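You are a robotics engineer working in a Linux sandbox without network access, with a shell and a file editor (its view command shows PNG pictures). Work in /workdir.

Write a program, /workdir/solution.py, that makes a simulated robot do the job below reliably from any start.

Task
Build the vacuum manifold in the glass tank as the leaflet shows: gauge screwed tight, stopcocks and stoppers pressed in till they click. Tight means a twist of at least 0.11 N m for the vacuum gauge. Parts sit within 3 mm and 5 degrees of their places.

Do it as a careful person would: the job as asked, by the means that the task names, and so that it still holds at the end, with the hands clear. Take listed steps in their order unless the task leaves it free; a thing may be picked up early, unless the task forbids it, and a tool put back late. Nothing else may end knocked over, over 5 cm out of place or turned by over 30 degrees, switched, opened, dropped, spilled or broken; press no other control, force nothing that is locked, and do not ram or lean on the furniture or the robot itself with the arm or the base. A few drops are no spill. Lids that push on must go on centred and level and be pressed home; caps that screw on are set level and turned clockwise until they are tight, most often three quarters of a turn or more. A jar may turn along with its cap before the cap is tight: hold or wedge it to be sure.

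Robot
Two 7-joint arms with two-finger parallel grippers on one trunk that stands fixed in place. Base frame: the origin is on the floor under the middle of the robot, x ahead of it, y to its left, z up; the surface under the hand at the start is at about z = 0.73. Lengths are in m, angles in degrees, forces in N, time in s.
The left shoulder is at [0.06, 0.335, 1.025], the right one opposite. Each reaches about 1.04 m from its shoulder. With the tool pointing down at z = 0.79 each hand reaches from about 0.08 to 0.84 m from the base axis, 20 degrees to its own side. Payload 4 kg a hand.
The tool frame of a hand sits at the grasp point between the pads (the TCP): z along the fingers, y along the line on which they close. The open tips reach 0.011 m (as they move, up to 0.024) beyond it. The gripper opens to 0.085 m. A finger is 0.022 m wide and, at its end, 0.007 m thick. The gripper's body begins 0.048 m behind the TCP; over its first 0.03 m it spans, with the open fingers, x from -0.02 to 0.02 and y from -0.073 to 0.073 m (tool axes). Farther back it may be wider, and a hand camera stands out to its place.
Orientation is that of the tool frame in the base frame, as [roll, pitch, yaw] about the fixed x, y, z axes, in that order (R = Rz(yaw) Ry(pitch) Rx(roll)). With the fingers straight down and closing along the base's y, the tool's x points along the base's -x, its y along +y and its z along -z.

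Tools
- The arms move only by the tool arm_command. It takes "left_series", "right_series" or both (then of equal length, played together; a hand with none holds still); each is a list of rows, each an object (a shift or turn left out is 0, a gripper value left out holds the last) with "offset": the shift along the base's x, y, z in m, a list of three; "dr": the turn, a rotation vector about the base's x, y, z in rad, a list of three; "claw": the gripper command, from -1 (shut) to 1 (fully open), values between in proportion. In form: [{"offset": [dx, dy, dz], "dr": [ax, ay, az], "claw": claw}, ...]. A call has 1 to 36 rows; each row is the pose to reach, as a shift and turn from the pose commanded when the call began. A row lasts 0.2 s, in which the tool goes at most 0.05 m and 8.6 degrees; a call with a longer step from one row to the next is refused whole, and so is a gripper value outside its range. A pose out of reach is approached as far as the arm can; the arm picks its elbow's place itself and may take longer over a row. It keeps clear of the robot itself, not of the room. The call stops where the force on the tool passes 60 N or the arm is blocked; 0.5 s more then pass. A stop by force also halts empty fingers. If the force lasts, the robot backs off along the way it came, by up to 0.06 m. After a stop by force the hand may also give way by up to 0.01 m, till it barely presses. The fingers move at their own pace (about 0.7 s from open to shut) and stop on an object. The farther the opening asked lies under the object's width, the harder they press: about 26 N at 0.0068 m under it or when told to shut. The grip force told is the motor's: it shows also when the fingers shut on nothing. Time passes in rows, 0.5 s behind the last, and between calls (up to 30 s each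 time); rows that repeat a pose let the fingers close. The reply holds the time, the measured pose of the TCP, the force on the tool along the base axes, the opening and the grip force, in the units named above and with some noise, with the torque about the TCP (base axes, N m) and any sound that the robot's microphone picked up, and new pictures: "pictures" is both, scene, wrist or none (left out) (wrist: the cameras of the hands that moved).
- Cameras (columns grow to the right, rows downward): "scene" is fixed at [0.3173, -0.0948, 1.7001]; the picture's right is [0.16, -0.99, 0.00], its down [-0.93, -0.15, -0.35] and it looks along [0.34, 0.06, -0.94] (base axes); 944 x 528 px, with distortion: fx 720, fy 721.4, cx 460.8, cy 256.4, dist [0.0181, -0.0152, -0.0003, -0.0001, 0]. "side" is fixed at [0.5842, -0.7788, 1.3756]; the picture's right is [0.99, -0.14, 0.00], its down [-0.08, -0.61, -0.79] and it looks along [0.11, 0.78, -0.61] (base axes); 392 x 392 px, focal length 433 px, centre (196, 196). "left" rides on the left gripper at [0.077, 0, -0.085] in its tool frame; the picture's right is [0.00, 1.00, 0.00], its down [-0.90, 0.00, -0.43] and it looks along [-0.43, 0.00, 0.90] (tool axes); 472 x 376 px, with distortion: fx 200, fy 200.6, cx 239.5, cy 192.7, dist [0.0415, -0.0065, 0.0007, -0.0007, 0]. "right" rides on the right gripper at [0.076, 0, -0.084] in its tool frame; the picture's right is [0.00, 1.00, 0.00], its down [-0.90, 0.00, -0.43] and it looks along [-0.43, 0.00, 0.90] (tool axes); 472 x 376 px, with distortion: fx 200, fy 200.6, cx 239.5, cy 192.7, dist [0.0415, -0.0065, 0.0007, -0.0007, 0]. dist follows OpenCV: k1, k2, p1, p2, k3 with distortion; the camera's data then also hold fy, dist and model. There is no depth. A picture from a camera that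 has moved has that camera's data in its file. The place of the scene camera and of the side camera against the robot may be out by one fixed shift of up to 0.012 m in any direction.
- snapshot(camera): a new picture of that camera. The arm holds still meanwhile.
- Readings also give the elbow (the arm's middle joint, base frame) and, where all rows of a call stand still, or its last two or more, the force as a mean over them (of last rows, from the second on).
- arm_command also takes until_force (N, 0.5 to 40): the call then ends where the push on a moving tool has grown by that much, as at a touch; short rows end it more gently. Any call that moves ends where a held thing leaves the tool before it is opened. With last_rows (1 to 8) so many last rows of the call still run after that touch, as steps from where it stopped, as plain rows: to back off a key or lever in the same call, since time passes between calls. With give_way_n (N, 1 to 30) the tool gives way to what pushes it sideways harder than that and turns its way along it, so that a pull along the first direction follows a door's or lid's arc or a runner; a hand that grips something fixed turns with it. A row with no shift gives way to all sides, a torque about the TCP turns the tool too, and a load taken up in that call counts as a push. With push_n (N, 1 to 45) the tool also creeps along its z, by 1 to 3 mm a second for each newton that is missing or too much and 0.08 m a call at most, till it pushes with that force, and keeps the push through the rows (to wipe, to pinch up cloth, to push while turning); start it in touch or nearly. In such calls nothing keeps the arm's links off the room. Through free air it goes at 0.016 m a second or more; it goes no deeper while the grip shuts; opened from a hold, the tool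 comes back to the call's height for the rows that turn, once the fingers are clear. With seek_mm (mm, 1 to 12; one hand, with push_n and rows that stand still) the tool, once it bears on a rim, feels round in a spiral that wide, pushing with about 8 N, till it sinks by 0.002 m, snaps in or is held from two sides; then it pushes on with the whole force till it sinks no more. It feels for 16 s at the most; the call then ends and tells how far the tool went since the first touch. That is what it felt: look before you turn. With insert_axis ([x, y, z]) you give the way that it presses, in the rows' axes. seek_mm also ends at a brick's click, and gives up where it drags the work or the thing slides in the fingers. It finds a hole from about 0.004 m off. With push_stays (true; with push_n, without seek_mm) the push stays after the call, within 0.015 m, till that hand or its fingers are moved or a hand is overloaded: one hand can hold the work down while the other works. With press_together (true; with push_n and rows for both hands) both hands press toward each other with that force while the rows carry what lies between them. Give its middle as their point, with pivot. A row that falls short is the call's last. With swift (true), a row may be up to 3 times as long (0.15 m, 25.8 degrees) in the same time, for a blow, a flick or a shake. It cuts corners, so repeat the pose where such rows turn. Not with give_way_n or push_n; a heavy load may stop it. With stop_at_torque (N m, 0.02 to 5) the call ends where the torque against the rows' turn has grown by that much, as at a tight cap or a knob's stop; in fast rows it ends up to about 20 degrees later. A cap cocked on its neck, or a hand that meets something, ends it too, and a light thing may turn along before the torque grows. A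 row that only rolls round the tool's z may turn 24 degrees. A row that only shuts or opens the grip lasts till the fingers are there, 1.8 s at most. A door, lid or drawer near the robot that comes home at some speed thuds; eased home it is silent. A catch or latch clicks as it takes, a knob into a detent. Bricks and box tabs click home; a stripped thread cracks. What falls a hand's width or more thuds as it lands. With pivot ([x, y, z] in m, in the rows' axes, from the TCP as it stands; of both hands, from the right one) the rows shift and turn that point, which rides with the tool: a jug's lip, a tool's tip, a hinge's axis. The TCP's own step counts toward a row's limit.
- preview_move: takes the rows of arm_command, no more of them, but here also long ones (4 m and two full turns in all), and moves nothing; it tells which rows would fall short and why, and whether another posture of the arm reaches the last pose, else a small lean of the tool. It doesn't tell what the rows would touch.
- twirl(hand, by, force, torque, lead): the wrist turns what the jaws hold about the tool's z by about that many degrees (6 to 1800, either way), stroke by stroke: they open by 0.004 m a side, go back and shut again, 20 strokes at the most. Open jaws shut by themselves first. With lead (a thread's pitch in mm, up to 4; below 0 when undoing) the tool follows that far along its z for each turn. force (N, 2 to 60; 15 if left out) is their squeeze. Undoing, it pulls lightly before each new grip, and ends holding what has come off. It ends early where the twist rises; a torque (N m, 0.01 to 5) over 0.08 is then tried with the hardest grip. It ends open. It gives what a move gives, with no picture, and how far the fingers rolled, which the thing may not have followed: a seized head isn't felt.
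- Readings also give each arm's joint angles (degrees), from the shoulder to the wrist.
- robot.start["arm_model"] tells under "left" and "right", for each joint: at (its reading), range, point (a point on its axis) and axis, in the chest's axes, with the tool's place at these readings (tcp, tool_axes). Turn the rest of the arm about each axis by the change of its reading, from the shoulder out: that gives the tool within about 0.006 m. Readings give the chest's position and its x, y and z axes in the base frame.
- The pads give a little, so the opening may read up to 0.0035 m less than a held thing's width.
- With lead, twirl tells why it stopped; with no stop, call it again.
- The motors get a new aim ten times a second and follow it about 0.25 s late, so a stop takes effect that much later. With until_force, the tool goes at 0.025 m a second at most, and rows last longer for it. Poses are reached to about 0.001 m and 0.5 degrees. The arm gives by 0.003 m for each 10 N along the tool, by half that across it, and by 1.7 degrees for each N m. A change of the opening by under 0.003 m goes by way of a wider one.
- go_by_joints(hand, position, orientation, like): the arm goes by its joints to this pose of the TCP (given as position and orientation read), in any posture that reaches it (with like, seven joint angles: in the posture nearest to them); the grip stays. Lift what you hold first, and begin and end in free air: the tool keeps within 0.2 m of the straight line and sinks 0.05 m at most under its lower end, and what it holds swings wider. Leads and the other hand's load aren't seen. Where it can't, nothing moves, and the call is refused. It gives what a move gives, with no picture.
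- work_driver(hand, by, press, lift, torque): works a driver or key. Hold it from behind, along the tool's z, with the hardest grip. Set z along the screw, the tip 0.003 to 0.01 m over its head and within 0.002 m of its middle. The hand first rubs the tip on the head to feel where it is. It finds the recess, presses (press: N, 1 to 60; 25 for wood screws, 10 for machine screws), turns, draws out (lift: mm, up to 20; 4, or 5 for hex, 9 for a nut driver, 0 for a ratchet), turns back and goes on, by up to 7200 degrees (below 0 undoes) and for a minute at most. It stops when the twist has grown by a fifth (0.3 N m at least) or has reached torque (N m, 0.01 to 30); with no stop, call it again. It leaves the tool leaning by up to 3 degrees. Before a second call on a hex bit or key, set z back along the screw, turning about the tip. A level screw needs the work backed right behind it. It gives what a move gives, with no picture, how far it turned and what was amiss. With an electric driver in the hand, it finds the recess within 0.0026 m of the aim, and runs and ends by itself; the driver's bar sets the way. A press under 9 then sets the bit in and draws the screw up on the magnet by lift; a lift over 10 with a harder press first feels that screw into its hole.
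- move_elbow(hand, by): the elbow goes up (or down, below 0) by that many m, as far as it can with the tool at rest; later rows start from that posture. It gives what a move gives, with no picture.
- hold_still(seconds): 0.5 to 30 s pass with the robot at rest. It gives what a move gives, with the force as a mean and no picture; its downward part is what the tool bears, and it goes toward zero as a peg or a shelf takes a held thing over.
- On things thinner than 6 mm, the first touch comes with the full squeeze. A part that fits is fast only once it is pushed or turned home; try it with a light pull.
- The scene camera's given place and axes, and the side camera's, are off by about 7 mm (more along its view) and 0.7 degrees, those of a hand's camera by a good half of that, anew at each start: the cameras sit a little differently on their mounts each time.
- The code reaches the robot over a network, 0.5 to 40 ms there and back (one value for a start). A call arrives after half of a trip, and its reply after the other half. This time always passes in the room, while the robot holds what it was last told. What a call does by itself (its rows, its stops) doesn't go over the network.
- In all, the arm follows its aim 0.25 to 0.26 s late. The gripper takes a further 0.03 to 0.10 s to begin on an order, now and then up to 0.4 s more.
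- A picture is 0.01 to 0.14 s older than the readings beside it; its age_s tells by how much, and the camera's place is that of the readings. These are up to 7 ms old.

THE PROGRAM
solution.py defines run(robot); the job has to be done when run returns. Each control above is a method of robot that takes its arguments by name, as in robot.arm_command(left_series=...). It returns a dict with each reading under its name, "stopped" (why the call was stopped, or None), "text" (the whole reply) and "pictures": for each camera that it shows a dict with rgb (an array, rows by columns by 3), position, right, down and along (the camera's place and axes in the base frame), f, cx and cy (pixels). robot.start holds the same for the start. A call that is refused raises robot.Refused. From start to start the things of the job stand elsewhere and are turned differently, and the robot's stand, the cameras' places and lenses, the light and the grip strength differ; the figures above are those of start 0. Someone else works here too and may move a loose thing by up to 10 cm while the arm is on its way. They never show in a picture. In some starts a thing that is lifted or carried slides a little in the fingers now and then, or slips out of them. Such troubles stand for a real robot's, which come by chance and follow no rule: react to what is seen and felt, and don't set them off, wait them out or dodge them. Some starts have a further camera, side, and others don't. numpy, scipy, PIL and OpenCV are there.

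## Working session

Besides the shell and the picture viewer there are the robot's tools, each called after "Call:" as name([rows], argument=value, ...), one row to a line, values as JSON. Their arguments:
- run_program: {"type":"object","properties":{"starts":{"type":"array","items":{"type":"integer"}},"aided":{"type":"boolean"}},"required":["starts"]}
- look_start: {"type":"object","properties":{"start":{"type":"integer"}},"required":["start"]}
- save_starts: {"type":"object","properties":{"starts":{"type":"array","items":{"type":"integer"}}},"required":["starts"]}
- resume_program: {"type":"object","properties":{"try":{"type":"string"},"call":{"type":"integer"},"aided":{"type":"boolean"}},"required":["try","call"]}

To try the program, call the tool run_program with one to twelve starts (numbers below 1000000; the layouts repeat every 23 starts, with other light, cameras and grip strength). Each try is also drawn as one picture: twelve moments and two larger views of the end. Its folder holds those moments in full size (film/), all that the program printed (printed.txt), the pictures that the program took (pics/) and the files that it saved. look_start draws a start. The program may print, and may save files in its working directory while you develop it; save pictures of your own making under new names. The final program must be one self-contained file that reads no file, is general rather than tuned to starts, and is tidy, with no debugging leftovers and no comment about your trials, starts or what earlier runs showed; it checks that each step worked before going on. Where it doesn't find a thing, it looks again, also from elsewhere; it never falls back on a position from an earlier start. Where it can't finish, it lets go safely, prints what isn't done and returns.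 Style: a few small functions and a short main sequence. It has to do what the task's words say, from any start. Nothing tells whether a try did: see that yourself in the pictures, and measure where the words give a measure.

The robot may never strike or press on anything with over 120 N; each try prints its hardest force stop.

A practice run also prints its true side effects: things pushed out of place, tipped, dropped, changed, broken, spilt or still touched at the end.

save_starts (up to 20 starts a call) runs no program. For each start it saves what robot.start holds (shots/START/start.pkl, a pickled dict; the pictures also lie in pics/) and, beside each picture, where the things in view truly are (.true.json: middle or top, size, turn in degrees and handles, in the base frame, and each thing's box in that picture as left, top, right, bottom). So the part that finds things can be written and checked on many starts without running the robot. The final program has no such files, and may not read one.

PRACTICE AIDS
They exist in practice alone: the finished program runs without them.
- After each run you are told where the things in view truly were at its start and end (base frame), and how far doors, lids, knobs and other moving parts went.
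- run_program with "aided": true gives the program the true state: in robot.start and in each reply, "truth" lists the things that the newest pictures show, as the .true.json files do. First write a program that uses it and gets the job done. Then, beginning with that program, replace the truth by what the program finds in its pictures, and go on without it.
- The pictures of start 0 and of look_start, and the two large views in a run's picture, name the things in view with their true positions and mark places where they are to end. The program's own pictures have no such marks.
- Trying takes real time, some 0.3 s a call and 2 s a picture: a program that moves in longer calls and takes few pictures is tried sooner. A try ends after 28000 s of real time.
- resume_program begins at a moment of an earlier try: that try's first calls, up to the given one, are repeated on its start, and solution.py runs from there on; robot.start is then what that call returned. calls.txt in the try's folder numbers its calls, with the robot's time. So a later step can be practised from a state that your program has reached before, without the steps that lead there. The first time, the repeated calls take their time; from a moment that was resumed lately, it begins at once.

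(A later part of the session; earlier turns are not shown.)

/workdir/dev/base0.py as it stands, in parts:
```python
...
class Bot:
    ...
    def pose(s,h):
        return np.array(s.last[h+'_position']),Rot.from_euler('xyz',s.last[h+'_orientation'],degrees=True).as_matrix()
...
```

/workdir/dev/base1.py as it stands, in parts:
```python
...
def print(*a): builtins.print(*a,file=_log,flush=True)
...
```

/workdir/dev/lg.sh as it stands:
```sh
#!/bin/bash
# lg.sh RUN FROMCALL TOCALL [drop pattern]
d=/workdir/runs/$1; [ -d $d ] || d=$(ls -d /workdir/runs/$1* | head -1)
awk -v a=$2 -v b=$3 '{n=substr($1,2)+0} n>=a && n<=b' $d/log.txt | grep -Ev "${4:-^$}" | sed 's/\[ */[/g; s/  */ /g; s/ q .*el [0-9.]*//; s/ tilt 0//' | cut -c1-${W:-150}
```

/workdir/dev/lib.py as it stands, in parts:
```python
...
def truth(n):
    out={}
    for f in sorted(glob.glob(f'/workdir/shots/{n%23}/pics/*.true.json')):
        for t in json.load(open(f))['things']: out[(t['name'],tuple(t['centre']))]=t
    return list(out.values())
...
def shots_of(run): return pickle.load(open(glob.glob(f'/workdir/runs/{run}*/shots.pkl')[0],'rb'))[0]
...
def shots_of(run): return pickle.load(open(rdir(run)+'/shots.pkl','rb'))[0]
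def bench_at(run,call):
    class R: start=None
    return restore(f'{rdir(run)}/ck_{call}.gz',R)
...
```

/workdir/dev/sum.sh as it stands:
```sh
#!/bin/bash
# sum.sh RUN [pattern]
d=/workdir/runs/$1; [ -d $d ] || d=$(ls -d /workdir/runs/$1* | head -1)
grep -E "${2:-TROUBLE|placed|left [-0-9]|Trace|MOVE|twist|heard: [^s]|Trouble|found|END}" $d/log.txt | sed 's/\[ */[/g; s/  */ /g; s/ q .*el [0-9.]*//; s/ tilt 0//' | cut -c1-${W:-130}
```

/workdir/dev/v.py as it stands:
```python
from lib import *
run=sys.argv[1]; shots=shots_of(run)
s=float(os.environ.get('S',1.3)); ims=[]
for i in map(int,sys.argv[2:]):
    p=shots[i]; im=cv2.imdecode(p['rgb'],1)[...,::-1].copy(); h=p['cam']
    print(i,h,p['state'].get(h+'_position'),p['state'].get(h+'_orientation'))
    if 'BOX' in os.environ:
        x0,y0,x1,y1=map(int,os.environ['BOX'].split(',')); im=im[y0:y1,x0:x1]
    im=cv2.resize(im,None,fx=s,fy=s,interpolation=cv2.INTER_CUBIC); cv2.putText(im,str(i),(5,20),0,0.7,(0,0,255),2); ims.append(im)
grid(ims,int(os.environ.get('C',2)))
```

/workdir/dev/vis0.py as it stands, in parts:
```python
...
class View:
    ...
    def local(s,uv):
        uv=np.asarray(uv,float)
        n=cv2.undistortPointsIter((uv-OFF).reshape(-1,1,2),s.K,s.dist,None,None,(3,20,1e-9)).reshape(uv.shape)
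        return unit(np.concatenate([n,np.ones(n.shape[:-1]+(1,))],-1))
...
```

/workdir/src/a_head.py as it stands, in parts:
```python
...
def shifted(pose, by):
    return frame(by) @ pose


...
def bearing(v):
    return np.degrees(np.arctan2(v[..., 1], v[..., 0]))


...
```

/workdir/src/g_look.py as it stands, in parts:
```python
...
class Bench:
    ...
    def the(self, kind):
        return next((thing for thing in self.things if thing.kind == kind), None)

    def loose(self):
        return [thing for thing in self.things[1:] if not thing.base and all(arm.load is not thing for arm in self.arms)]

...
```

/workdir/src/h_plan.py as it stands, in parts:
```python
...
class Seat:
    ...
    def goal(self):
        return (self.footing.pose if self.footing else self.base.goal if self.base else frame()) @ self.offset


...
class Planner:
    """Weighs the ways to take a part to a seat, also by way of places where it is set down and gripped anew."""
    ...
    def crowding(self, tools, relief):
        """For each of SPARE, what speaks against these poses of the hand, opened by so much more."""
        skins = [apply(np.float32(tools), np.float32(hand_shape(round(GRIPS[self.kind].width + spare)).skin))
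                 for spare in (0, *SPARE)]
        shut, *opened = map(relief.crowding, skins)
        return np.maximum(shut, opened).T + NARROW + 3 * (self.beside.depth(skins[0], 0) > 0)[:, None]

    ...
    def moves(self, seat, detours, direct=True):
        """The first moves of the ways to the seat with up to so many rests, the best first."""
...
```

View /workdir/pics/a.png

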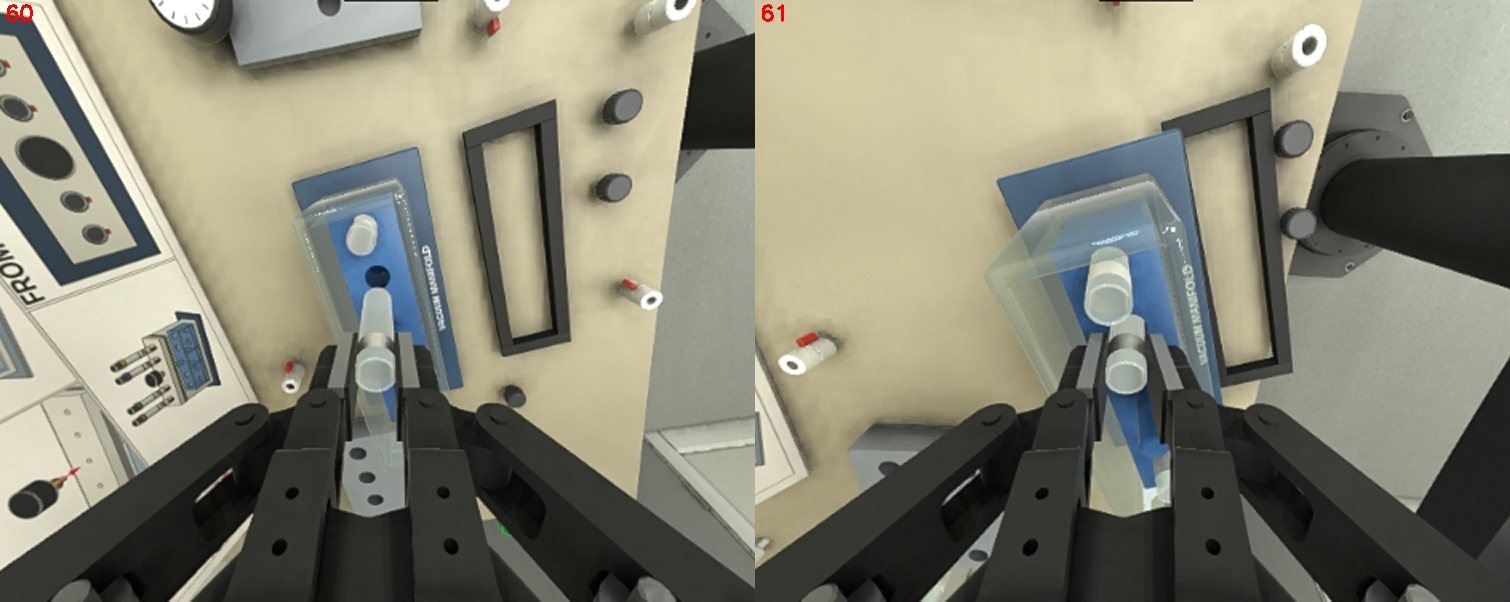

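```bash
cd /workdir/dev; cat > t49.py <<'E'
from lib import *
for ck in (130,266):
    b,seats=bench_at('033_start8',ck); seat=next(s for s in seats if not s.thing); tank=b.the('tank'); print(seat.offset[:3,3],local(tank.pose,seat.goal[:3,3]),bearing(tank.pose[:3,0]))
    for t in [t for t in b.loose() if t.kind=='tube']:
        P=Planner(b,t)
        for m in itertools.islice(P.moves(seat,0),2):
            tool=shifted(seat.goal,Z*seat.drop)@m.spin@m.grasp
            print(t.middle,round(m.cost,1),m.opening,m.release,round(bearing(m.spin[:3,0])),m.grasp[:3,3],tank.pose[:3,:3].T@tool[:3,1],P.crowding(tool[None],P.then))
E
python3 t49.py; cd ..; W=150 bash dev/lg.sh 033_start8 267 283 "snap" | cut -c1-110
```

```text
[73.  0.  4.] [73.44 -0.44 16.  ] -89.48033660884131
[659.98 226.73 771.  ] 6.9 38 38 90 [ 0.    0.   82.45] [-1. -0.  0.] [[   6.  1000.6 1001.6]]
[659.98 226.73 771.  ] 6.9 38 38 90 [ 0.    0.   82.45] [1. 0. 0.] [[   6.  1000.6 1001.6]]
[660.76 298.73 771.  ] 6.9 38 38 90 [ 0.    0.   82.45] [-1. -0.  0.] [[   6.  1000.6 1001.6]]
[660.76 298.73 771.  ] 6.9 38 38 90 [ 0.    0.   82.45] [1. 0. 0.] [[   6.  1000.6 1001.6]]
[660.37 262.73 771.  ] 6.9 38 38 90 [ 0.    0.   82.45] [-1. -0.  0.] [[   6.  1000.6 1001.6]]
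[660.37 262.73 771.  ] 6.9 38 38 90 [ 0.    0.   82.45] [1. 0. 0.] [[   6.  1000.6 1001.6]]
[40.  0.  4.] [39.29  0.54 16.  ] -89.48033660884131
[660.17 262.8  771.  ] 7.3 38 27 165 [ 0.    0.   82.45] [-0.24 -0.97  0.  ] [[1000.     6.6    7.6]]
[660.17 262.8  771.  ] 7.3 38 27 135 [ 0.    0.   82.45] [-0.24 -0.97  0.  ] [[1000.     6.6    7.6]]
[267 438] MOVE tube [660.2 262.8 771. ] 0 left 7.3 lean 0 open 38 27 to seat
[268 441] l arm 9 p [659.9 263.7 863.9] w 37.5 F [0.5, -0.2, 0.2] Mz -0.02
[269 441] seen * tube 0.95 was 0.77 [-0.3 -0.4 0. ] 0.0 T[0.2 -0.4 0. ]
[270 442] l arm 2 p [661.4 263.2 846.7] w 37.5 F [0.0, 0.5, 0.0] Mz 0.03
[271 442] seen * tube 0.98 was 0.77 [-0.1 -0.2 0. ] 0.0 T[0.3 -0.2 0. ]
[272 443] l arm 3 p [659.5 261.1 833. ] w 37.5 F [0.1, -0.9, -0.1] Mz 0.0
[273 444] l arm 2 p [659.9 262.2 834.3] w 37.5 F [0.0, -0.4, 0.2] Mz 0.01
[274 446] l arm 6 until_force=4 p [658.9 261.4 815.3] w 37.5 F [-0.2, 0.4, 0.2] Mz 0.01
[275 447] l arm 2 p [660.6 262.4 816.1] w 37.5 F [-0.3, 0.0, -1.2] Mz 0.03
[276 448] l arm 2 p [659.4 261.4 815.7] w 37.5 F [-0.3, -0.7, -0.2] Mz -0.03
[277 448] l arm 2 p [659.4 262.5 815.9] w 37.5 F [-0.2, -0.4, 1.0] Mz -0.02
[278 450] l arm 1 p [659.9 262.9 816.2] w 15.9 F [-0.8, -0.3, 0.4] Mz 0.01
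[279 451] l arm 5 p [658.6 261.2 860.2] w 15.9 F [-0.2, 0.1, 0.1] Mz 0.03
[280 454] l arm 9 p [651.2 5.5 919.7] w 15.9 F [0.2, 0.4, -0.2] Mz -0.01
[281 454] hold tube 0.76 change [-1.2 0.1 -0.2] [0. -0.8 0. ] was T[-0.1 0.2 0.5] is T[-0.2 -0.5 0.3] tilt 0
[281 454] seen * rack 0.48 was 0.77 [-2.6 0.2 0. ] -0.3 T[0.6 -0.2 0.2] dyaw -0.2
[282 455] l arm 3 until_force=7 p [644.5 5.7 901.3] w 15.9 F [0.2, 0.1, 1.0] Mz -0.06
[283 455] hold tube 0.76 change [-1.1 0.1 -0.2] [0. -0.7 -0. ] was T[-0.3 0.9 0.9] is T[-0.4 0.3 0.7] tilt 0
[283 455] seen * rack 0.57 was 0.77 [1. -0.9 0. ] -0.5 T[-0.3 0.6 0.3] dyaw 0.3
```

```bash
cd /workdir; W=150 bash dev/sum.sh 033_start1 "TROUBLE|placed|left [-0-9]|Trace|MOVE|heard|hold [^t]|REFUSED|dab" | grep -v "dab 0 .*\] \[-\?0\.[0-9] -\?0\.[0-9]* -\?0\.[0-9]*\]XX" | sed 's/ tilt 0//g; s/ is T.*//' | head -75
```

```text
[55 86] MOVE stopcock [805.1 149.4 746.5] 0 left 10.9 lean 16 open 36.5 36.5 to ('parts stand', array([690.6, -44.2, 736.7]), 0)
[67 130] hold stopcock 0.24 slid 0.31 2.2 change [-0.1 -0. -0.1] [-0. 0. -0.] was T[0.8 -0.3 0.3] dyaw 1.1
[69 134] hold stopcock 0.31 slid 0.32 0.4 change [-0.1 -0. -0.1] [0. 0. 0.] was T[1.3 -0.4 0.3] dyaw 0.6
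[74 141] dab 0 [-0.1 -0.8 0.4] [0.1 -0.1 -0.1]
[78 145] dab 1 [-0.5 0.9 1.2] [-0.2 -0.1 -0.3]
[80 148] dab 2 [-0.7 -2.4 -2.7] [-0.2 -0.1 0.2]
[81 150] left 0.4 off [-2.2 -0. ] 0
[85 153] MOVE rack [573.5 334.6 769.8] 0 left 0.8 lean 0 open 36 36 to seat
[93 171] hold rack 0.75 change [-0.8 0. 0.2] [-0. -1. -0.] was T[0.2 -0.4 0.5] dyaw -0.2
[97 184] dab 0 [0.8 1.4 -6.2] [-0.3 -0.1 -0.1]
[100 192] left 0.4 off [-0.4 -1.1] 0
[103 194] placed rack 0.67 True [-0.6 -1. 0. ] [0. 0. -0.3] T[0.1 -0.4 0.2] dyaw -0.2
[104 194] MOVE tube [727.7 372.6 771. ] 0 left 7.1 lean 0 open 38 21 to seat
[122 224] dab 0 [-1.3 -0.2 -4.6] [0. 0.3 0.1]
[124 227] left -0.1 off [1.2 0.7] 0
[127 229] MOVE tube [725.5 408.5 771. ] 0 left 7.1 lean 0 open 38 38 to seat
[141 257] dab 0 [-1.3 0.4 -5.8] [0.4 -0. -0.3]
[143 260] left -0.5 off [-1.5 0.9] 0
[146 263] MOVE tube [730.3 336.8 771. ] 0 left 7.3 lean 0 open 38 27 to seat
[164 290] dab 0 [0.7 0.3 -5.4] [-0. -0.1 -0.1]
[166 294] left -0.5 off [2.1 -1. ] 0
[169 296] MOVE tube [732.9 300.7 771. ] 0 left 8.5 lean 0 open 38 21 to seat
[184 320] dab 0 [0.2 -0.4 -4.3] [-0.1 0.3 -0.4]
[186 323] left 0.3 off [-0.2 -0.4] 0
[189 326] MOVE gasket [568.6 94.9 735.5] 0 left 2.9 lean 0 open 82 82 to seat
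[199 342] hold gasket 0.7 change [0.3 -0.2 0.1] [-0. -0.5 0. ] was T[-0. 0. 0.1] dyaw -0.0
[202 353] dab 0 [0.2 -0.7 -0.7] [-0.3 0.3 -0.4]
[205 361] dab 1 [-0.6 0.2 -6.2] [-0.2 0. 0.1]
[206 362] left -1.6 off [0.1 0.1] 0
[209 365] placed gasket 0.55 True [0.1 0.5 0. ] [0. 0. -0.] T[0.4 -0.7 -0.5] dyaw -0.4
[210 365] MOVE cover [545. -130. 739.] 0 left 2.2 lean 0 open 82 82 to seat
[222 385] hold cover 0.79 change [0. -0.1 0.2] [-0. -0.4 -0. ] was T[0.2 0.7 -0.5] dyaw -0.2
[226 396] dab 0 [1.4 1.4 -0.2] [-0.3 -0.1 -0.1]
[229 403] dab 1 [-1.7 0.5 -0. ] [-0.6 0.1 0.1]
[233 418] left 4.7 off [-0.4 1.6] 0
[234 419] TROUBLE the cover did not go in
[236 420] hold cover 0.87 change [0. -0.1 0.1] [-0. 0.2 0. ] was T[-0. 0.3 -0.1] dyaw -0.5
[242 434] dab 0 [1.1 1.3 -0.3] [-0.3 -0.3 -0.1]
[245 441] dab 1 [-0.6 -2.1 -0.3] [-0.6 -0.1 0.3]
[249 456] left 4.5 off [-3. -0.1] 0
[250 457] TROUBLE the cover did not go in
[252 458] hold cover 0.85 change [0.1 -0. 0. ] [0. 0.2 0. ] was T[0.1 0.3 0.8] dyaw 0.3
[256 470] dab 0 [1.5 1.5 -0.4] [-0. -0.2 0.1]
[259 478] dab 1 [-1.4 -1.4 -0.6] [-0.4 0.3 0.1]
[263 493] left 4.6 off [-1.6 0.2] 0
[264 494] TROUBLE the cover did not go in
[266 495] hold cover 0.86 change [-0. -0. 0.] [0. 0.1 0. ] was T[-0.2 0.1 -0.1] dyaw -0.5
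[269 506] dab 0 [1.5 1.1 -0.4] [-0. -0.2 -0.1]
[272 513] dab 1 [-1. -0.4 -0.2] [-0.5 -0.2 0.3]
[276 528] left 4.6 off [-2.3 0.6] 0
[277 529] TROUBLE the cover did not go in
[279 534] hold cover 0.94 change [0.2 -0. -0.1] [-0. 0.1 -0. ] was T[0.1 0.4 0. ] dyaw -0.2
[281 538] hold cover 0.89 change [-0. -0. 0.] [0. -0. 0.] was T[-0.7 0.1 0.2] dyaw -0.3
[286 545] left -0.2 off [0.6 0.5] 0
[288 547] TROUBLE the cover did not go in
[298 552] MOVE cover [545.9 -129.5 739. ] 0 left 2.1 lean 0 open 82 82 to seat
[309 568] hold cover 0.86 change [-0.2 -0.2 0.3] [0. -0.2 -0.2] was T[0.6 -0.1 -0. ] dyaw 0.6
[312 578] dab 0 [1.3 1.3 -0.3] [-0. -0.3 -0.2]
[317 588] dab 1 [-3. 0. -0.5] [-0.4 0. 0.3]
[321 602] left 4.5 off [-2.3 1. ] 0
[322 604] TROUBLE the cover did not go in
[324 605] hold cover 0.87 change [0. -0. 0.1] [-0. 0.2 0. ] was T[0.3 -0.2 0.4] tilt 1 dyaw -0.5
[328 616] dab 0 [0.5 1.8 -0.3] [-0. -0.1 -0.4]
[331 624] dab 1 [0.3 -2.3 -0.7] [-0.5 0.1 -0.2]
[335 638] left 4.5 off [-2.6 -0.5] 0
[336 640] TROUBLE the cover did not go in
[338 641] hold cover 0.91 change [0.1 -0. 0. ] [-0. 0.2 0. ] was T[-0.3 -0.2 0.1] dyaw 0.3
[341 651] dab 0 [0.9 0.6 -0.7] [-0.1 0.2 0.1]
[345 660] dab 1 [-0.7 -0.7 -0.6] [-0.5 0.1 0.1]
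[349 674] left 4.5 off [-1.8 0.1] 0
[350 676] TROUBLE the cover did not go in
[352 677] hold cover 0.87 change [0. -0. -0.] [0. 0.2 0. ] was T[0.5 -0.1 0.3] dyaw 0.1
[356 688] dab 0 [1. 1. -0.6] [-0. 0.3 -0.4]
[360 697] dab 1 [-1.6 -1.1 -0.6] [-0.6 0.4 -0.2]
[364 711] left 4.3 off [-2. 0.] 0
```

```bash
cd /workdir/dev; python3 - <<'E'
from lib import *
for n in (1,6,16):
    print(n,[(t['name'][-6:],t['size']) for t in truth(n) if t['name'] in('tank gasket','manifold cover','manifold tank')])
E
cd ..; W=120 bash dev/lg.sh 033_start1 199 234 "snap|hold|aim"; cd dev; S=1.7 BOX=40,20,440,330 python3 v.py 033_start1 $(python3 -c "
from lib import *
S=shots_of('033_start1'); print(*[i for i,p in enumerate(S) if p['call'] in (209,236)])")
```

```text
1 [('d tank', [0.22, 0.096, 0.096]), ('gasket', [0.19, 0.06, 0.011]), (' cover', [0.19, 0.06, 0.018])]
6 [('d tank', [0.22, 0.096, 0.096]), ('gasket', [0.19, 0.06, 0.011]), (' cover', [0.19, 0.06, 0.018])]
16 [('d tank', [0.22, 0.096, 0.096]), ('gasket', [0.19, 0.06, 0.011]), (' cover', [0.19, 0.06, 0.018])]
[199 342] seen * tank 0.35 was 0.73 [-4. -0.1 0. ] -2.1 T[0.5 -0.2 0. ] dyaw -0.4
[200 346] l arm 7 until_force=7 p [683.4 150.7 856.8] w 60.0 F [-0.3, 0.0, 0.6] Mz -0.01
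[201 347] l arm 2 until_force=7 p [684. 150.4 861.3] w 60.0 F [-1.0, 0.4, -0.2] Mz 0.0
[202 353] l arm 26 until_force=15 p [682.1 149.5 850.3] w 60.0 F [-2.5, 2.9, 7.3] Mz -0.08
[202 353] dab 0 [0.2 -0.7 -0.7] [-0.3 0.3 -0.4]
[203 354] l arm 3 p [681. 148.4 855.7] w 60.0 F [0.7, 0.6, -0.1] Mz 0.0
[204 355] l arm 2 p [680.6 148.6 861. ] w 60.0 F [1.1, 0.0, -1.1] Mz -0.01
[205 361] l arm 25 until_force=15 p [682.9 150.2 844.8] w 60.0 F [0.2, 0.1, 0.6] Mz 0.04
[205 361] dab 1 [-0.6 0.2 -6.2] [-0.2 0. 0.1]
[206 362] l arm 6 push_n=5 give_way_n=1 p [682.8 149.7 844.6] w 60.0 F [-0.8, 0.5, 5.4] Mz 0.03
[206 362] left -1.6 off [0.1 0.1] 0
[207 364] l arm 1 p [682.7 149.8 844.7] w 82.9 F [-0.4, 0.2, 0.2] Mz -0.02
[208 365] l arm 5 p [681.6 149.9 887.1] w 82.9 F [0.1, 0.1, 0.2] Mz -0.01
[209 365] placed gasket 0.55 True [0.1 0.5 0. ] [0. 0. -0.] T[0.4 -0.7 -0.5] dyaw -0.4
[209 365] CHECKPOINT 209
[210 365] MOVE cover [545. -130. 739.] 0 left 2.2 lean 0 open 82 82 to seat
[211 371] l arm 23 p [546.3 -130.7 837.3] w 82.9 F [0.1, -0.7, 0.4] Mz 0.01
[212 371] seen * cover 1.0 was 0.81 [0.3 0.1 0. ] 0.1 T[-0.2 -0.1 0. ] dyaw -0.1
[213 373] l arm 5 p [544.6 -130.1 776.6] w 82.9 F [-0.5, -0.6, -0.6] Mz 0.0
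[214 373] seen * cover 1.0 was 0.81 [0.1 -0. 0. ] -0.0 T[-0.3 -0.1 0. ] dyaw -0.1
[215 374] l arm 3 p [545.4 -128.6 764.1] w 82.9 F [-0.6, 0.0, -0.2] Mz 0.0
[216 375] l arm 2 p [545. -130.9 763.2] w 82.9 F [-0.3, 0.4, 0.3] Mz 0.0
[217 376] l arm 2 p [546.1 -129.6 763.7] w 82.9 F [-0.7, 0.0, 0.7] Mz -0.01
[218 377] l arm 3 until_force=4 p [545.1 -129.7 757. ] w 82.9 F [0.6, -0.6, 1.4] Mz -0.01
[219 378] l arm 1 p [545.6 -129.7 756.5] w 60.2 F [-0.1, -0.3, -0.6] Mz -0.04
[220 380] l arm 3 p [545.8 -130.2 777.9] w 60.2 F [-0.5, -0.5, -0.4] Mz 0.01
[221 385] l arm 24 p [629.8 121.1 886. ] w 60.2 F [-0.5, -0.2, -2.1] Mz -0.01
[222 385] seen * tank 0.56 was 0.73 [-6.4 -0.4 0. ] -0.8 T[6.9 0.2 0. ] dyaw 0.4
[223 389] l arm 7 until_force=7 p [675.8 149.6 864.9] w 60.2 F [0.2, -0.5, -1.5] Mz -0.01
[224 390] l arm 2 until_force=7 p [677.8 150.5 864.9] w 60.2 F [0.1, -0.3, -2.2] Mz 0.01
[225 391] l arm 2 p [678.6 150.8 866.5] w 60.2 F [-0.4, 0.8, -1.8] Mz -0.02
[226 396] l arm 25 until_force=15 p [677.4 148.1 857.5] w 60.2 F [1.8, 2.2, 4.6] Mz 0.02
[226 396] dab 0 [1.4 1.4 -0.2] [-0.3 -0.1 -0.1]
[227 397] l arm 3 p [671.8 148.4 861.9] w 60.2 F [-0.1, 0.0, -2.0] Mz -0.01
[228 398] l arm 2 p [673.7 148.5 865.8] w 60.2 F [-0.2, 0.3, -2.7] Mz 0.0
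[229 403] l arm 24 until_force=15 p [676.9 151.4 857.7] w 60.2 F [-0.8, 0.6, 4.3] Mz -0.05
[229 403] dab 1 [-1.7 0.5 -0. ] [-0.6 0.1 0.1]
[230 409] l arm 25 push_n=3 p [676.9 150.6 857.6] w 60.2 F [-1.7, 1.3, 1.1] Mz -0.12
[231 411] l arm 6 push_n=8 give_way_n=1 p [677.3 150.4 857.6] w 60.2 F [0.9, 0.5, 5.8] Mz 0.01
[232 416] l arm 25 push_n=3 p [675.5 151.2 857.4] w 60.2 F [-1.5, 0.9, 0.9] Mz -0.12
[233 418] l arm 6 push_n=8 give_way_n=1 p [675.8 151.1 857.4] w 60.2 F [-0.7, -0.2, 6.0] Mz -0.06
[233 418] left 4.7 off [-0.4 1.6] 0
[234 419] l arm 4 p [674.2 152.5 861.3] w 60.2 F [0.5, -0.1, -1.9] Mz 0.01
[234 419] TROUBLE the cover did not go in
44 left [0.6816, 0.1499, 0.8871] [179.9, -0.7, 86.4]
48 left [0.6231, 0.1183, 0.8878] [180.0, -0.1, 85.5]
```

View /workdir/pics/a.png

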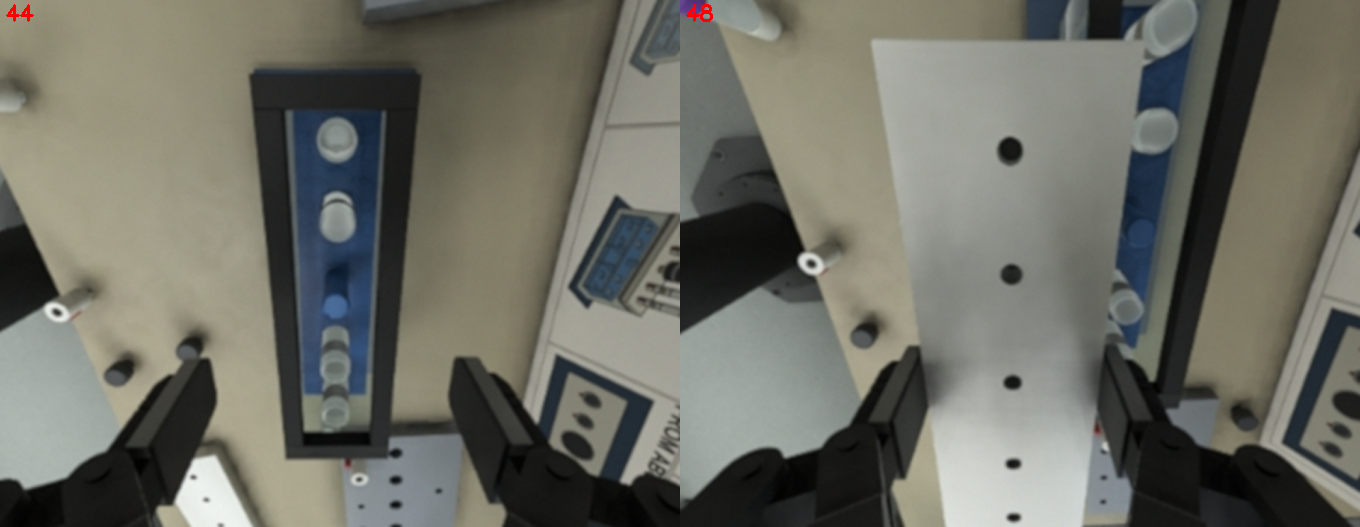

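```bash
cd /workdir; W=130 bash dev/sum.sh 033_start16 "TROUBLE|placed|left [-0-9]|Trace|MOVE|heard|hold [^t]|REFUSED|seen \* tank" | sed 's/ tilt 0//g; s/ is T.*//' | head -34; echo; W=130 bash dev/sum.sh 033_start12 "TROUBLE|placed|left [-0-9]|Trace|MOVE|heard: [^s]|slid|REFUSED" | sed 's/ tilt 0//g; s/ is T.*//; s/open .* to/to/' | grep -v "tube" | head -100
```

```text
[62 123] MOVE stopper [751.1 -9.6 739.5] 0 left 16.3 lean 16 open 39.8 39.8 to (None, array([462.8, 71.6, 730. ]), 0)
[75 140] hold stopper 0.86 change [-0.1 0. 0. ] [0. -0.2 -0. ] was T?
[77 144] hold stopper 0.93 change [-0.1 -0. 0. ] [-0. -0.2 0. ] was T?
[80 148] left -0.1 off [-1.4 0.6] 0
[84 151] MOVE rack [523.8 286.6 769.8] 0 left 1.0 lean 0 open 36 36 to seat
[94 175] hold rack 0.55 change [-0.4 0. 0.2] [0. -0.9 0.2] was T[-0.1 0.3 0.6] dyaw -0.3
[94 175] seen * tank 0.72 was 0.88 [-0.3 -0.3 0. ] -0.0 T[0.5 0.5 0. ] dyaw 0.1
[100 195] left 0.3 off [1.2 -0.2] 0
[103 198] placed rack 0.76 True [0.5 -0.4 0. ] [0. 0. -0.] T[-0. -0.1 0.2] dyaw 0.2
[104 198] MOVE tube [628.3 229.5 771. ] 0 left 6.5 lean 0 open 38 21 to seat
[123 226] left 0.6 off [-0.1 -1.3] 0
[126 228] MOVE tube [634.2 301.2 771. ] 0 left 9.6 lean 8 open 38 21 to seat
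[150 263] left 0.0 off [-1.9 -0.6] 0
[153 265] MOVE tube [631.4 265.4 771. ] 0 left 6.8 lean 0 open 38 27 to seat
[176 298] left -0.1 off [0.5 1.1] 0
[179 300] MOVE tube [637.2 337.1 771. ] 0 left 7.4 lean 0 open 38 27 to seat
[200 331] left -1.2 off [-0.6 0.1] 0
[202 338] TROUBLE the left hand was stopped on its way
[202 338] TROUBLE the left hand was stopped on its way
[203 338] MOVE gasket [538.3 76.1 735.5] 0 left 3.0 lean 0 open 82 82 to seat
[205 345] TROUBLE the tank was not where it had been
[275 436] MOVE gasket [510.3 104.3 735.5] 0 left 3.7 lean 0 open 82 82 to seat
[289 456] hold gasket 0.82 change [-0.4 -0.1 -0.1] [-0. -0.2 0.1] was T[0.5 0.6 0.6] dyaw -0.7
[289 456] seen * tank 0.07 was 0.88 [-1.1 -2.5 0. ] 0.1 T[1.5 -16.9 0. ] dyaw -62.0
[289 456] TROUBLE the tank was not where it had been
[306 481] hold gasket 0.82 change [-0. -0.1 -0. ] [-0. -0. 0.] was T[0.4 0.7 0.4] dyaw 0.2
[306 481] seen * tank 0.93 was 0.62 [-0. -0.3 0. ] -0.1 T[0.1 -0.2 0. ] dyaw 0.4
[315 509] left 1.8 off [-0.2 -0.3] 0
[316 510] TROUBLE the gasket did not go in
[318 511] hold gasket 0.79 change [0. -0. -0.] [0. 0.3 -0. ] was T[0.4 0.3 -0.4] dyaw 0.4
[318 511] seen * tank 0.93 was 0.62 [-0.3 -0.2 0. ] -0.1 T[0.4 0.1 0. ] dyaw 0.5
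[327 539] left 1.9 off [0.4 -0.2] 0
[328 541] TROUBLE the gasket did not go in
[330 542] hold gasket 0.83 change [0. -0. 0.] [0. 0.1 -0. ] was T[0.1 0.2 -0.3] dyaw -0.4

[59 83] MOVE stopcock [734.4 23.6 746.5] 0 left 7.6 lean 8 to ('parts stand', array([640.4, -144. , 736.7]), 0)
[69 131] hold stopcock 0.35 slid 0.45 1.8 change [0.1 0. 0.1] [0. -0. 0.] was T?
[71 136] hold stopcock 0.42 slid 0.47 1.9 change [-0. 0. 0.] [0. -0.1 -0. ] was T?
[82 167] left -0.2 off [-0.4 -2.8] 0
[86 170] MOVE rack [522.1 273.2 769.8] 0 left 0.7 lean 0 to seat
[106 222] left 4.6 off [0.3 0.7] 0
[107 227] TROUBLE the rack did not go in
[109 228] hold rack 0.14 slid 0.67 6.2 TAKEN change [-1.8 -0.1 5.6] [0. -0.9 0.2] was T[-0.5 -0.1 -4.4] dyaw -0.8
[116 249] left -0.9 off [0.5 -0.2] 0
[119 252] placed rack 0.71 True [0.4 -0.3 0. ] [0. 0. 0.3] T[-0. -0.4 0.2] dyaw 0.2
[139 284] left 0.3 off [1.4 -0.2] 0
[160 310] left 0.6 off [0.4 1. ] 0
[183 338] left -0.6 off [-0.7 -0.6] 0
[204 367] left -0.6 off [0.6 1.6] 0
[207 370] MOVE gasket [520.3 27.4 735.5] 0 left 5.1 lean 0 to seat
[222 395] left -1.5 off [-0.5 0.5] 0
[225 398] placed gasket 0.73 True [-0.4 0.8 0. ] [0. 0. -0.] T[0. -0.1 -0.5] dyaw -0.3
[228 402] MOVE cover [524.4 -255.4 739. ] 0 right 2.2 lean 0 to seat
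[244 429] left -0.4 off [1. 0.1] 0
[247 432] placed cover 1.0 True [0.8 0.3 0. ] [0. 0. -0.1] T[-0.1 0.3 0. ] dyaw -0.3
[248 432] MOVE gauge [841.3 -235.6 750. ] 0 right 5.0 lean 25 to seat
[270 460] left 3.0 off [-0.9 -0.2] 0
[273 462] placed gauge 0.98 True [-1.1 -0.2 0. ] [0. 0. 0.] T[0.7 -0.3 3. ]
[273 462] stroke left 38 180.0
[317 570] MOVE stopcock [461.6 24.3 746.5] 0 right 0.2 lean 0 to seat
[337 600] left 0.3 off [0.3 0.4] 1
[340 602] placed stopcock 0.78 True [0.3 0.3 0. ] [0. 0. -0.1] T[0.1 -0.2 0.5] dyaw 0.1
[341 602] MOVE stopcock [640.6 -144.3 753.2] 0 right 4.0 lean 0 to seat
[357 629] left 0.0 off [0.5 -0.2] 2
[360 632] placed stopcock 0.92 True [0.3 -0.1 0. ] [0. 0. 4.1] T?
[370 641] placed stopcock 0.9 True [0.1 0. 0. ] [0. 0. -0.8] T?
[371 641] MOVE stopcock [760.9 -132.9 746.5] 0 right 5.9 lean 8 to seat
[387 665] left 0.0 off [-0.1 0.1] 3
[390 668] placed stopcock 0.84 True [-0.2 -0.2 0. ] [0. 0. -0.4] T?
[391 668] MOVE stopcock [730. -87.8 746.5] 0 right 11.2 lean 8 to ('parts stand', array([640.6, -144.3, 736.7]), 0)
[402 686] hold stopcock 0.39 slid 0.52 2.2 change [-0.1 0. -0. ] [0. -0. -0.] was T[-0. -0.4 0.6] tilt 1 dyaw -4.9
[409 699] left 0.4 off [0.7 -0.4] 3
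[415 706] MOVE stopcock [640.9 -147.2 753.2] 0 right 5.1 lean 8 to seat
[430 730] left -0.2 off [-0. 0.3] 4
[433 732] placed stopcock 0.85 True [0.1 0.2 0. ] [0. 0. -0.6] T[0. -0.3 0.5] dyaw -3.6
[436 737] MOVE orange [588.1 232.5 765. ] 0 left 1.7 lean 8 to seat
[456 767] left -0.1 off [0.3 0.6] 0
[459 770] placed orange 0.72 True [0.3 0.3 0. ] [0. 0. 0.] T[-0. 0.3 0. ]
[460 770] MOVE green [835. 284.3 765. ] 0 left 4.8 lean 25 to seat
[490 811] left 0.0 off [-0.1 -0.4] 0
[493 814] placed green 0.77 True [-0.8 -0.7 0. ] [0. 0. 0.] T[-0. 0.6 0. ]
[494 814] MOVE purple [454.5 278.2 765. ] 0 left 0.4 lean 0 to seat
[503 827] hold purple 0.44 slid 0.47 1.2 change [-0.8 -0. 0.1] [0. -0.8 0. ] was T[0.7 0.7 -0.2]
[505 830] hold purple 0.4 slid 0.42 0.4 change [-0.4 -0. 0. ] [0. -0.4 0. ] was T[0.2 -0. 0.5] tilt 1
[513 842] left 0.1 off [0.3 -0.3] 0
[516 845] placed purple 0.59 True [-0.9 -0.1 0. ] [0. 0. 0.] T[0.9 0.5 0. ]
[517 845] MOVE yellow [738.4 148.3 765. ] 0 left 1.5 lean 0 to seat
[536 871] left 0.0 off [0.5 0.8] 0
[539 873] placed yellow 0.88 True [0.4 -0.3 0. ] [0. 0. 0.] T[-0.4 -0.3 0. ]
[542 880] MOVE stopper [483. -111.2 739.5] 0 right 2.1 lean 0 to seat
[552 895] hold stopper 0.23 slid 0.61 3.8 TAKEN change [-2.8 0. 1.4] [0. -10.2 -0. ] was T?
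[560 906] left -1.2 off [1.1 -0.9] 4
[563 908] placed stopper 0.57 True [0.2 0.5 0. ] [0. 0. 0.] T?
[584 930] placed stopper 0.58 True [0.4 -0.3 0. ] [0. 0. 0.] T?
[585 930] MOVE stopper [454.5 -43.2 739.5] 0 right 2.7 lean 0 to seat
[599 954] hold stopper 0.31 slid 0.62 3.2 TAKEN change [-2.5 0. 0.8] [-0. -10.1 0. ] was T[0.1 0.8 -0.1] tilt 1
[606 966] left 0.2 off [-0. 1.4] 5
[621 980] placed stopper 0.53 True [0.1 0.6 0. ] [0. 0. 0.] T[-0.1 -0.1 1.5]
[630 994] placed stopper 0.54 True [-0.7 -0.1 0. ] [0. 0. 0.] T[0.7 0.7 0.5]
[634 1004] MOVE stopper [596.9 -126.5 739.5] 0 left 4.5 lean 0 to seat
[646 1020] hold stopper 0.29 slid 0.57 5.3 TAKEN change [-4.4 -0. 0.9] [-0. -17.1 0. ] was T?
[684 1057] left 4.1 off [-7.8 2.1] 0
[685 1059] l arm 8 p [613.9 84.8 971.2] w 18.1 F [-0.2, 0.1, 0.4] Mz 0.0 heard: pop
[685 1059] TROUBLE the stopper did not go in
[719 1090] l arm 7 until_force=2.5 p [634.4 77.3 959.5] w 18.1 F [-0.8, -0.2, 2.7] Mz 0.02 heard: pop stopped in row 3 (left hand)
[720 1092] left 1.7 off [-6.9 3.2] -1
[735 1105] placed stopper 0.32 True [4.4 0.1 0. ] [0. 0. 0.] T?
[735 1105] TROUBLE the stopper is not in its seat
[755 1128] MOVE stopper [639.1 -288. 739.5] 0 right 10.5 lean 8 to seat
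[768 1149] r arm 3 until_force=7 p [634.3 71.3 974.7] w 18.1 F [-0.3, 0.0, 1.3] Mz -0.03 heard: pop stopped in row 3 (right hand):
[768 1149] TROUBLE the right hand was stopped on its way
[770 1150] hold stopper 0.43 slid 0.71 1.7 TAKEN change [-1.5 -0. 0.2] [-0. -5.1 0. ] was T?
[772 1153] TROUBLE the right hand was stopped on its way
[776 1158] r arm 3 until_force=7 p [635.3 71.1 973.5] w 18.1 F [0.5, -0.1, 0.8] Mz -0.03 heard: pop stopped in row 3 (right hand):
[776 1158] TROUBLE the right hand was stopped on its way
[780 1162] r arm 3 until_force=7 p [634.9 71.5 973.8] w 18.1 F [-0.5, 0.2, 1.0] Mz -0.02 heard: pop stopped in row 3 (right hand):
[780 1162] TROUBLE the right hand was stopped on its way
[787 1173] left -0.9 off [-0.3 -0.1] 7
[789 1175] TROUBLE the stopper did not go in
[803 1189] MOVE stopper [639.1 -288.3 739.5] 0 right 10.5 lean 8 to seat
[817 1213] r arm 3 until_force=7 p [636.9 71.5 975.6] w 18.3 F [-1.0, -0.4, 1.4] Mz 0.01 heard: pop stopped in row 3 (right hand):
[817 1213] TROUBLE the right hand was stopped on its way
[821 1217] r arm 3 until_force=7 p [636.5 72.8 975.4] w 18.3 F [-0.4, 0.6, 1.4] Mz -0.04 heard: pop stopped in row 3 (right hand):
[821 1217] TROUBLE the right hand was stopped on its way
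[824 1220] TROUBLE the right hand was stopped on its way
[828 1224] r arm 3 until_force=7 p [636.3 73.4 975.3] w 18.3 F [-0.4, 0.6, 1.2] Mz 0.01 heard: pop stopped in row 3 (right hand): 
[828 1224] TROUBLE the right hand was stopped on its way
[837 1237] left 0.1 off [1. 0.6] 7
[839 1240] TROUBLE the stopper did not go in
[852 1253] MOVE stopper [639.8 -288.5 739.5] 0 right 10.5 lean 8 to seat
[864 1274] hold stopper 0.5 slid 0.72 1.7 TAKEN change [-1.6 0. -0.3] [0. -5.1 -0. ] was T?
[866 1277] TROUBLE the right hand was stopped on its way
[869 1280] TROUBLE the right hand was stopped on its way
[872 1284] TROUBLE the right hand was stopped on its way
[876 1288] TROUBLE the right hand was stopped on its way
```

```bash
cd /workdir; wc -l src/*.py; ls dev runs | head -120
```

```text
   90 src/a_head.py
  270 src/b_model.py
  202 src/c_view.py
  235 src/d_find.py
   78 src/e_room.py
  192 src/f_arm.py
  206 src/g_look.py
  135 src/h_plan.py
  230 src/i_act.py
  210 src/j_job.py
 1848 total
dev:
aid.py
base0.py
base1.py
build.sh
c1.py
debug.py
det.sh
e1.py
e2.py
e3.py
e4.py
e5.py
e6.py
e7.py
e8.py
e9.py
fix6.pkl
k1.py
kin.npy
lg.sh
lib.py
m1.py
m2.py
mosaic.py
old_survey_solution.py
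p1.py
p2.py
res.sh
scenes
sub.py
sum.sh
t1.py
t10.py
t11.py
t12.py
t13.py
t14.py
t15.py
t16.py
t17.py
t18.py
t19.py
t2.py
t20.py
t21.py
t22.py
t23.py
t24.py
t25.py
t26.py
t27.py
t3.py
t30.py
t31.py
t32.py
t33.py
t34.py
t4.py
t40.py
t41.py
t42.py
t43.py
t44.py
t45.py
t46.py
t47.py
t48.py
t49.py
t5.py
t6.py
t7.py
t8.py
t9.py
tr.py
two.sh
v.py
vis0.py

runs:
003_start6
004_start6
005_start0
005_start19
005_start3
005_start7
006_start0
006_start14
006_start18
006_start19
006_start22
006_start3
006_start4
006_start5
006_start7
007_start6
008_start6
009_start6
010_start6
011_start6
012_start6
013_start6
014_start6
015_start6
016_start6
017_start6
018_start1
018_start20
019_start1
019_start20
019_start21
020_start23
020_start24
020_start25
020_start26
020_start27
020_start28
020_start29
020_start30
020_start31
```

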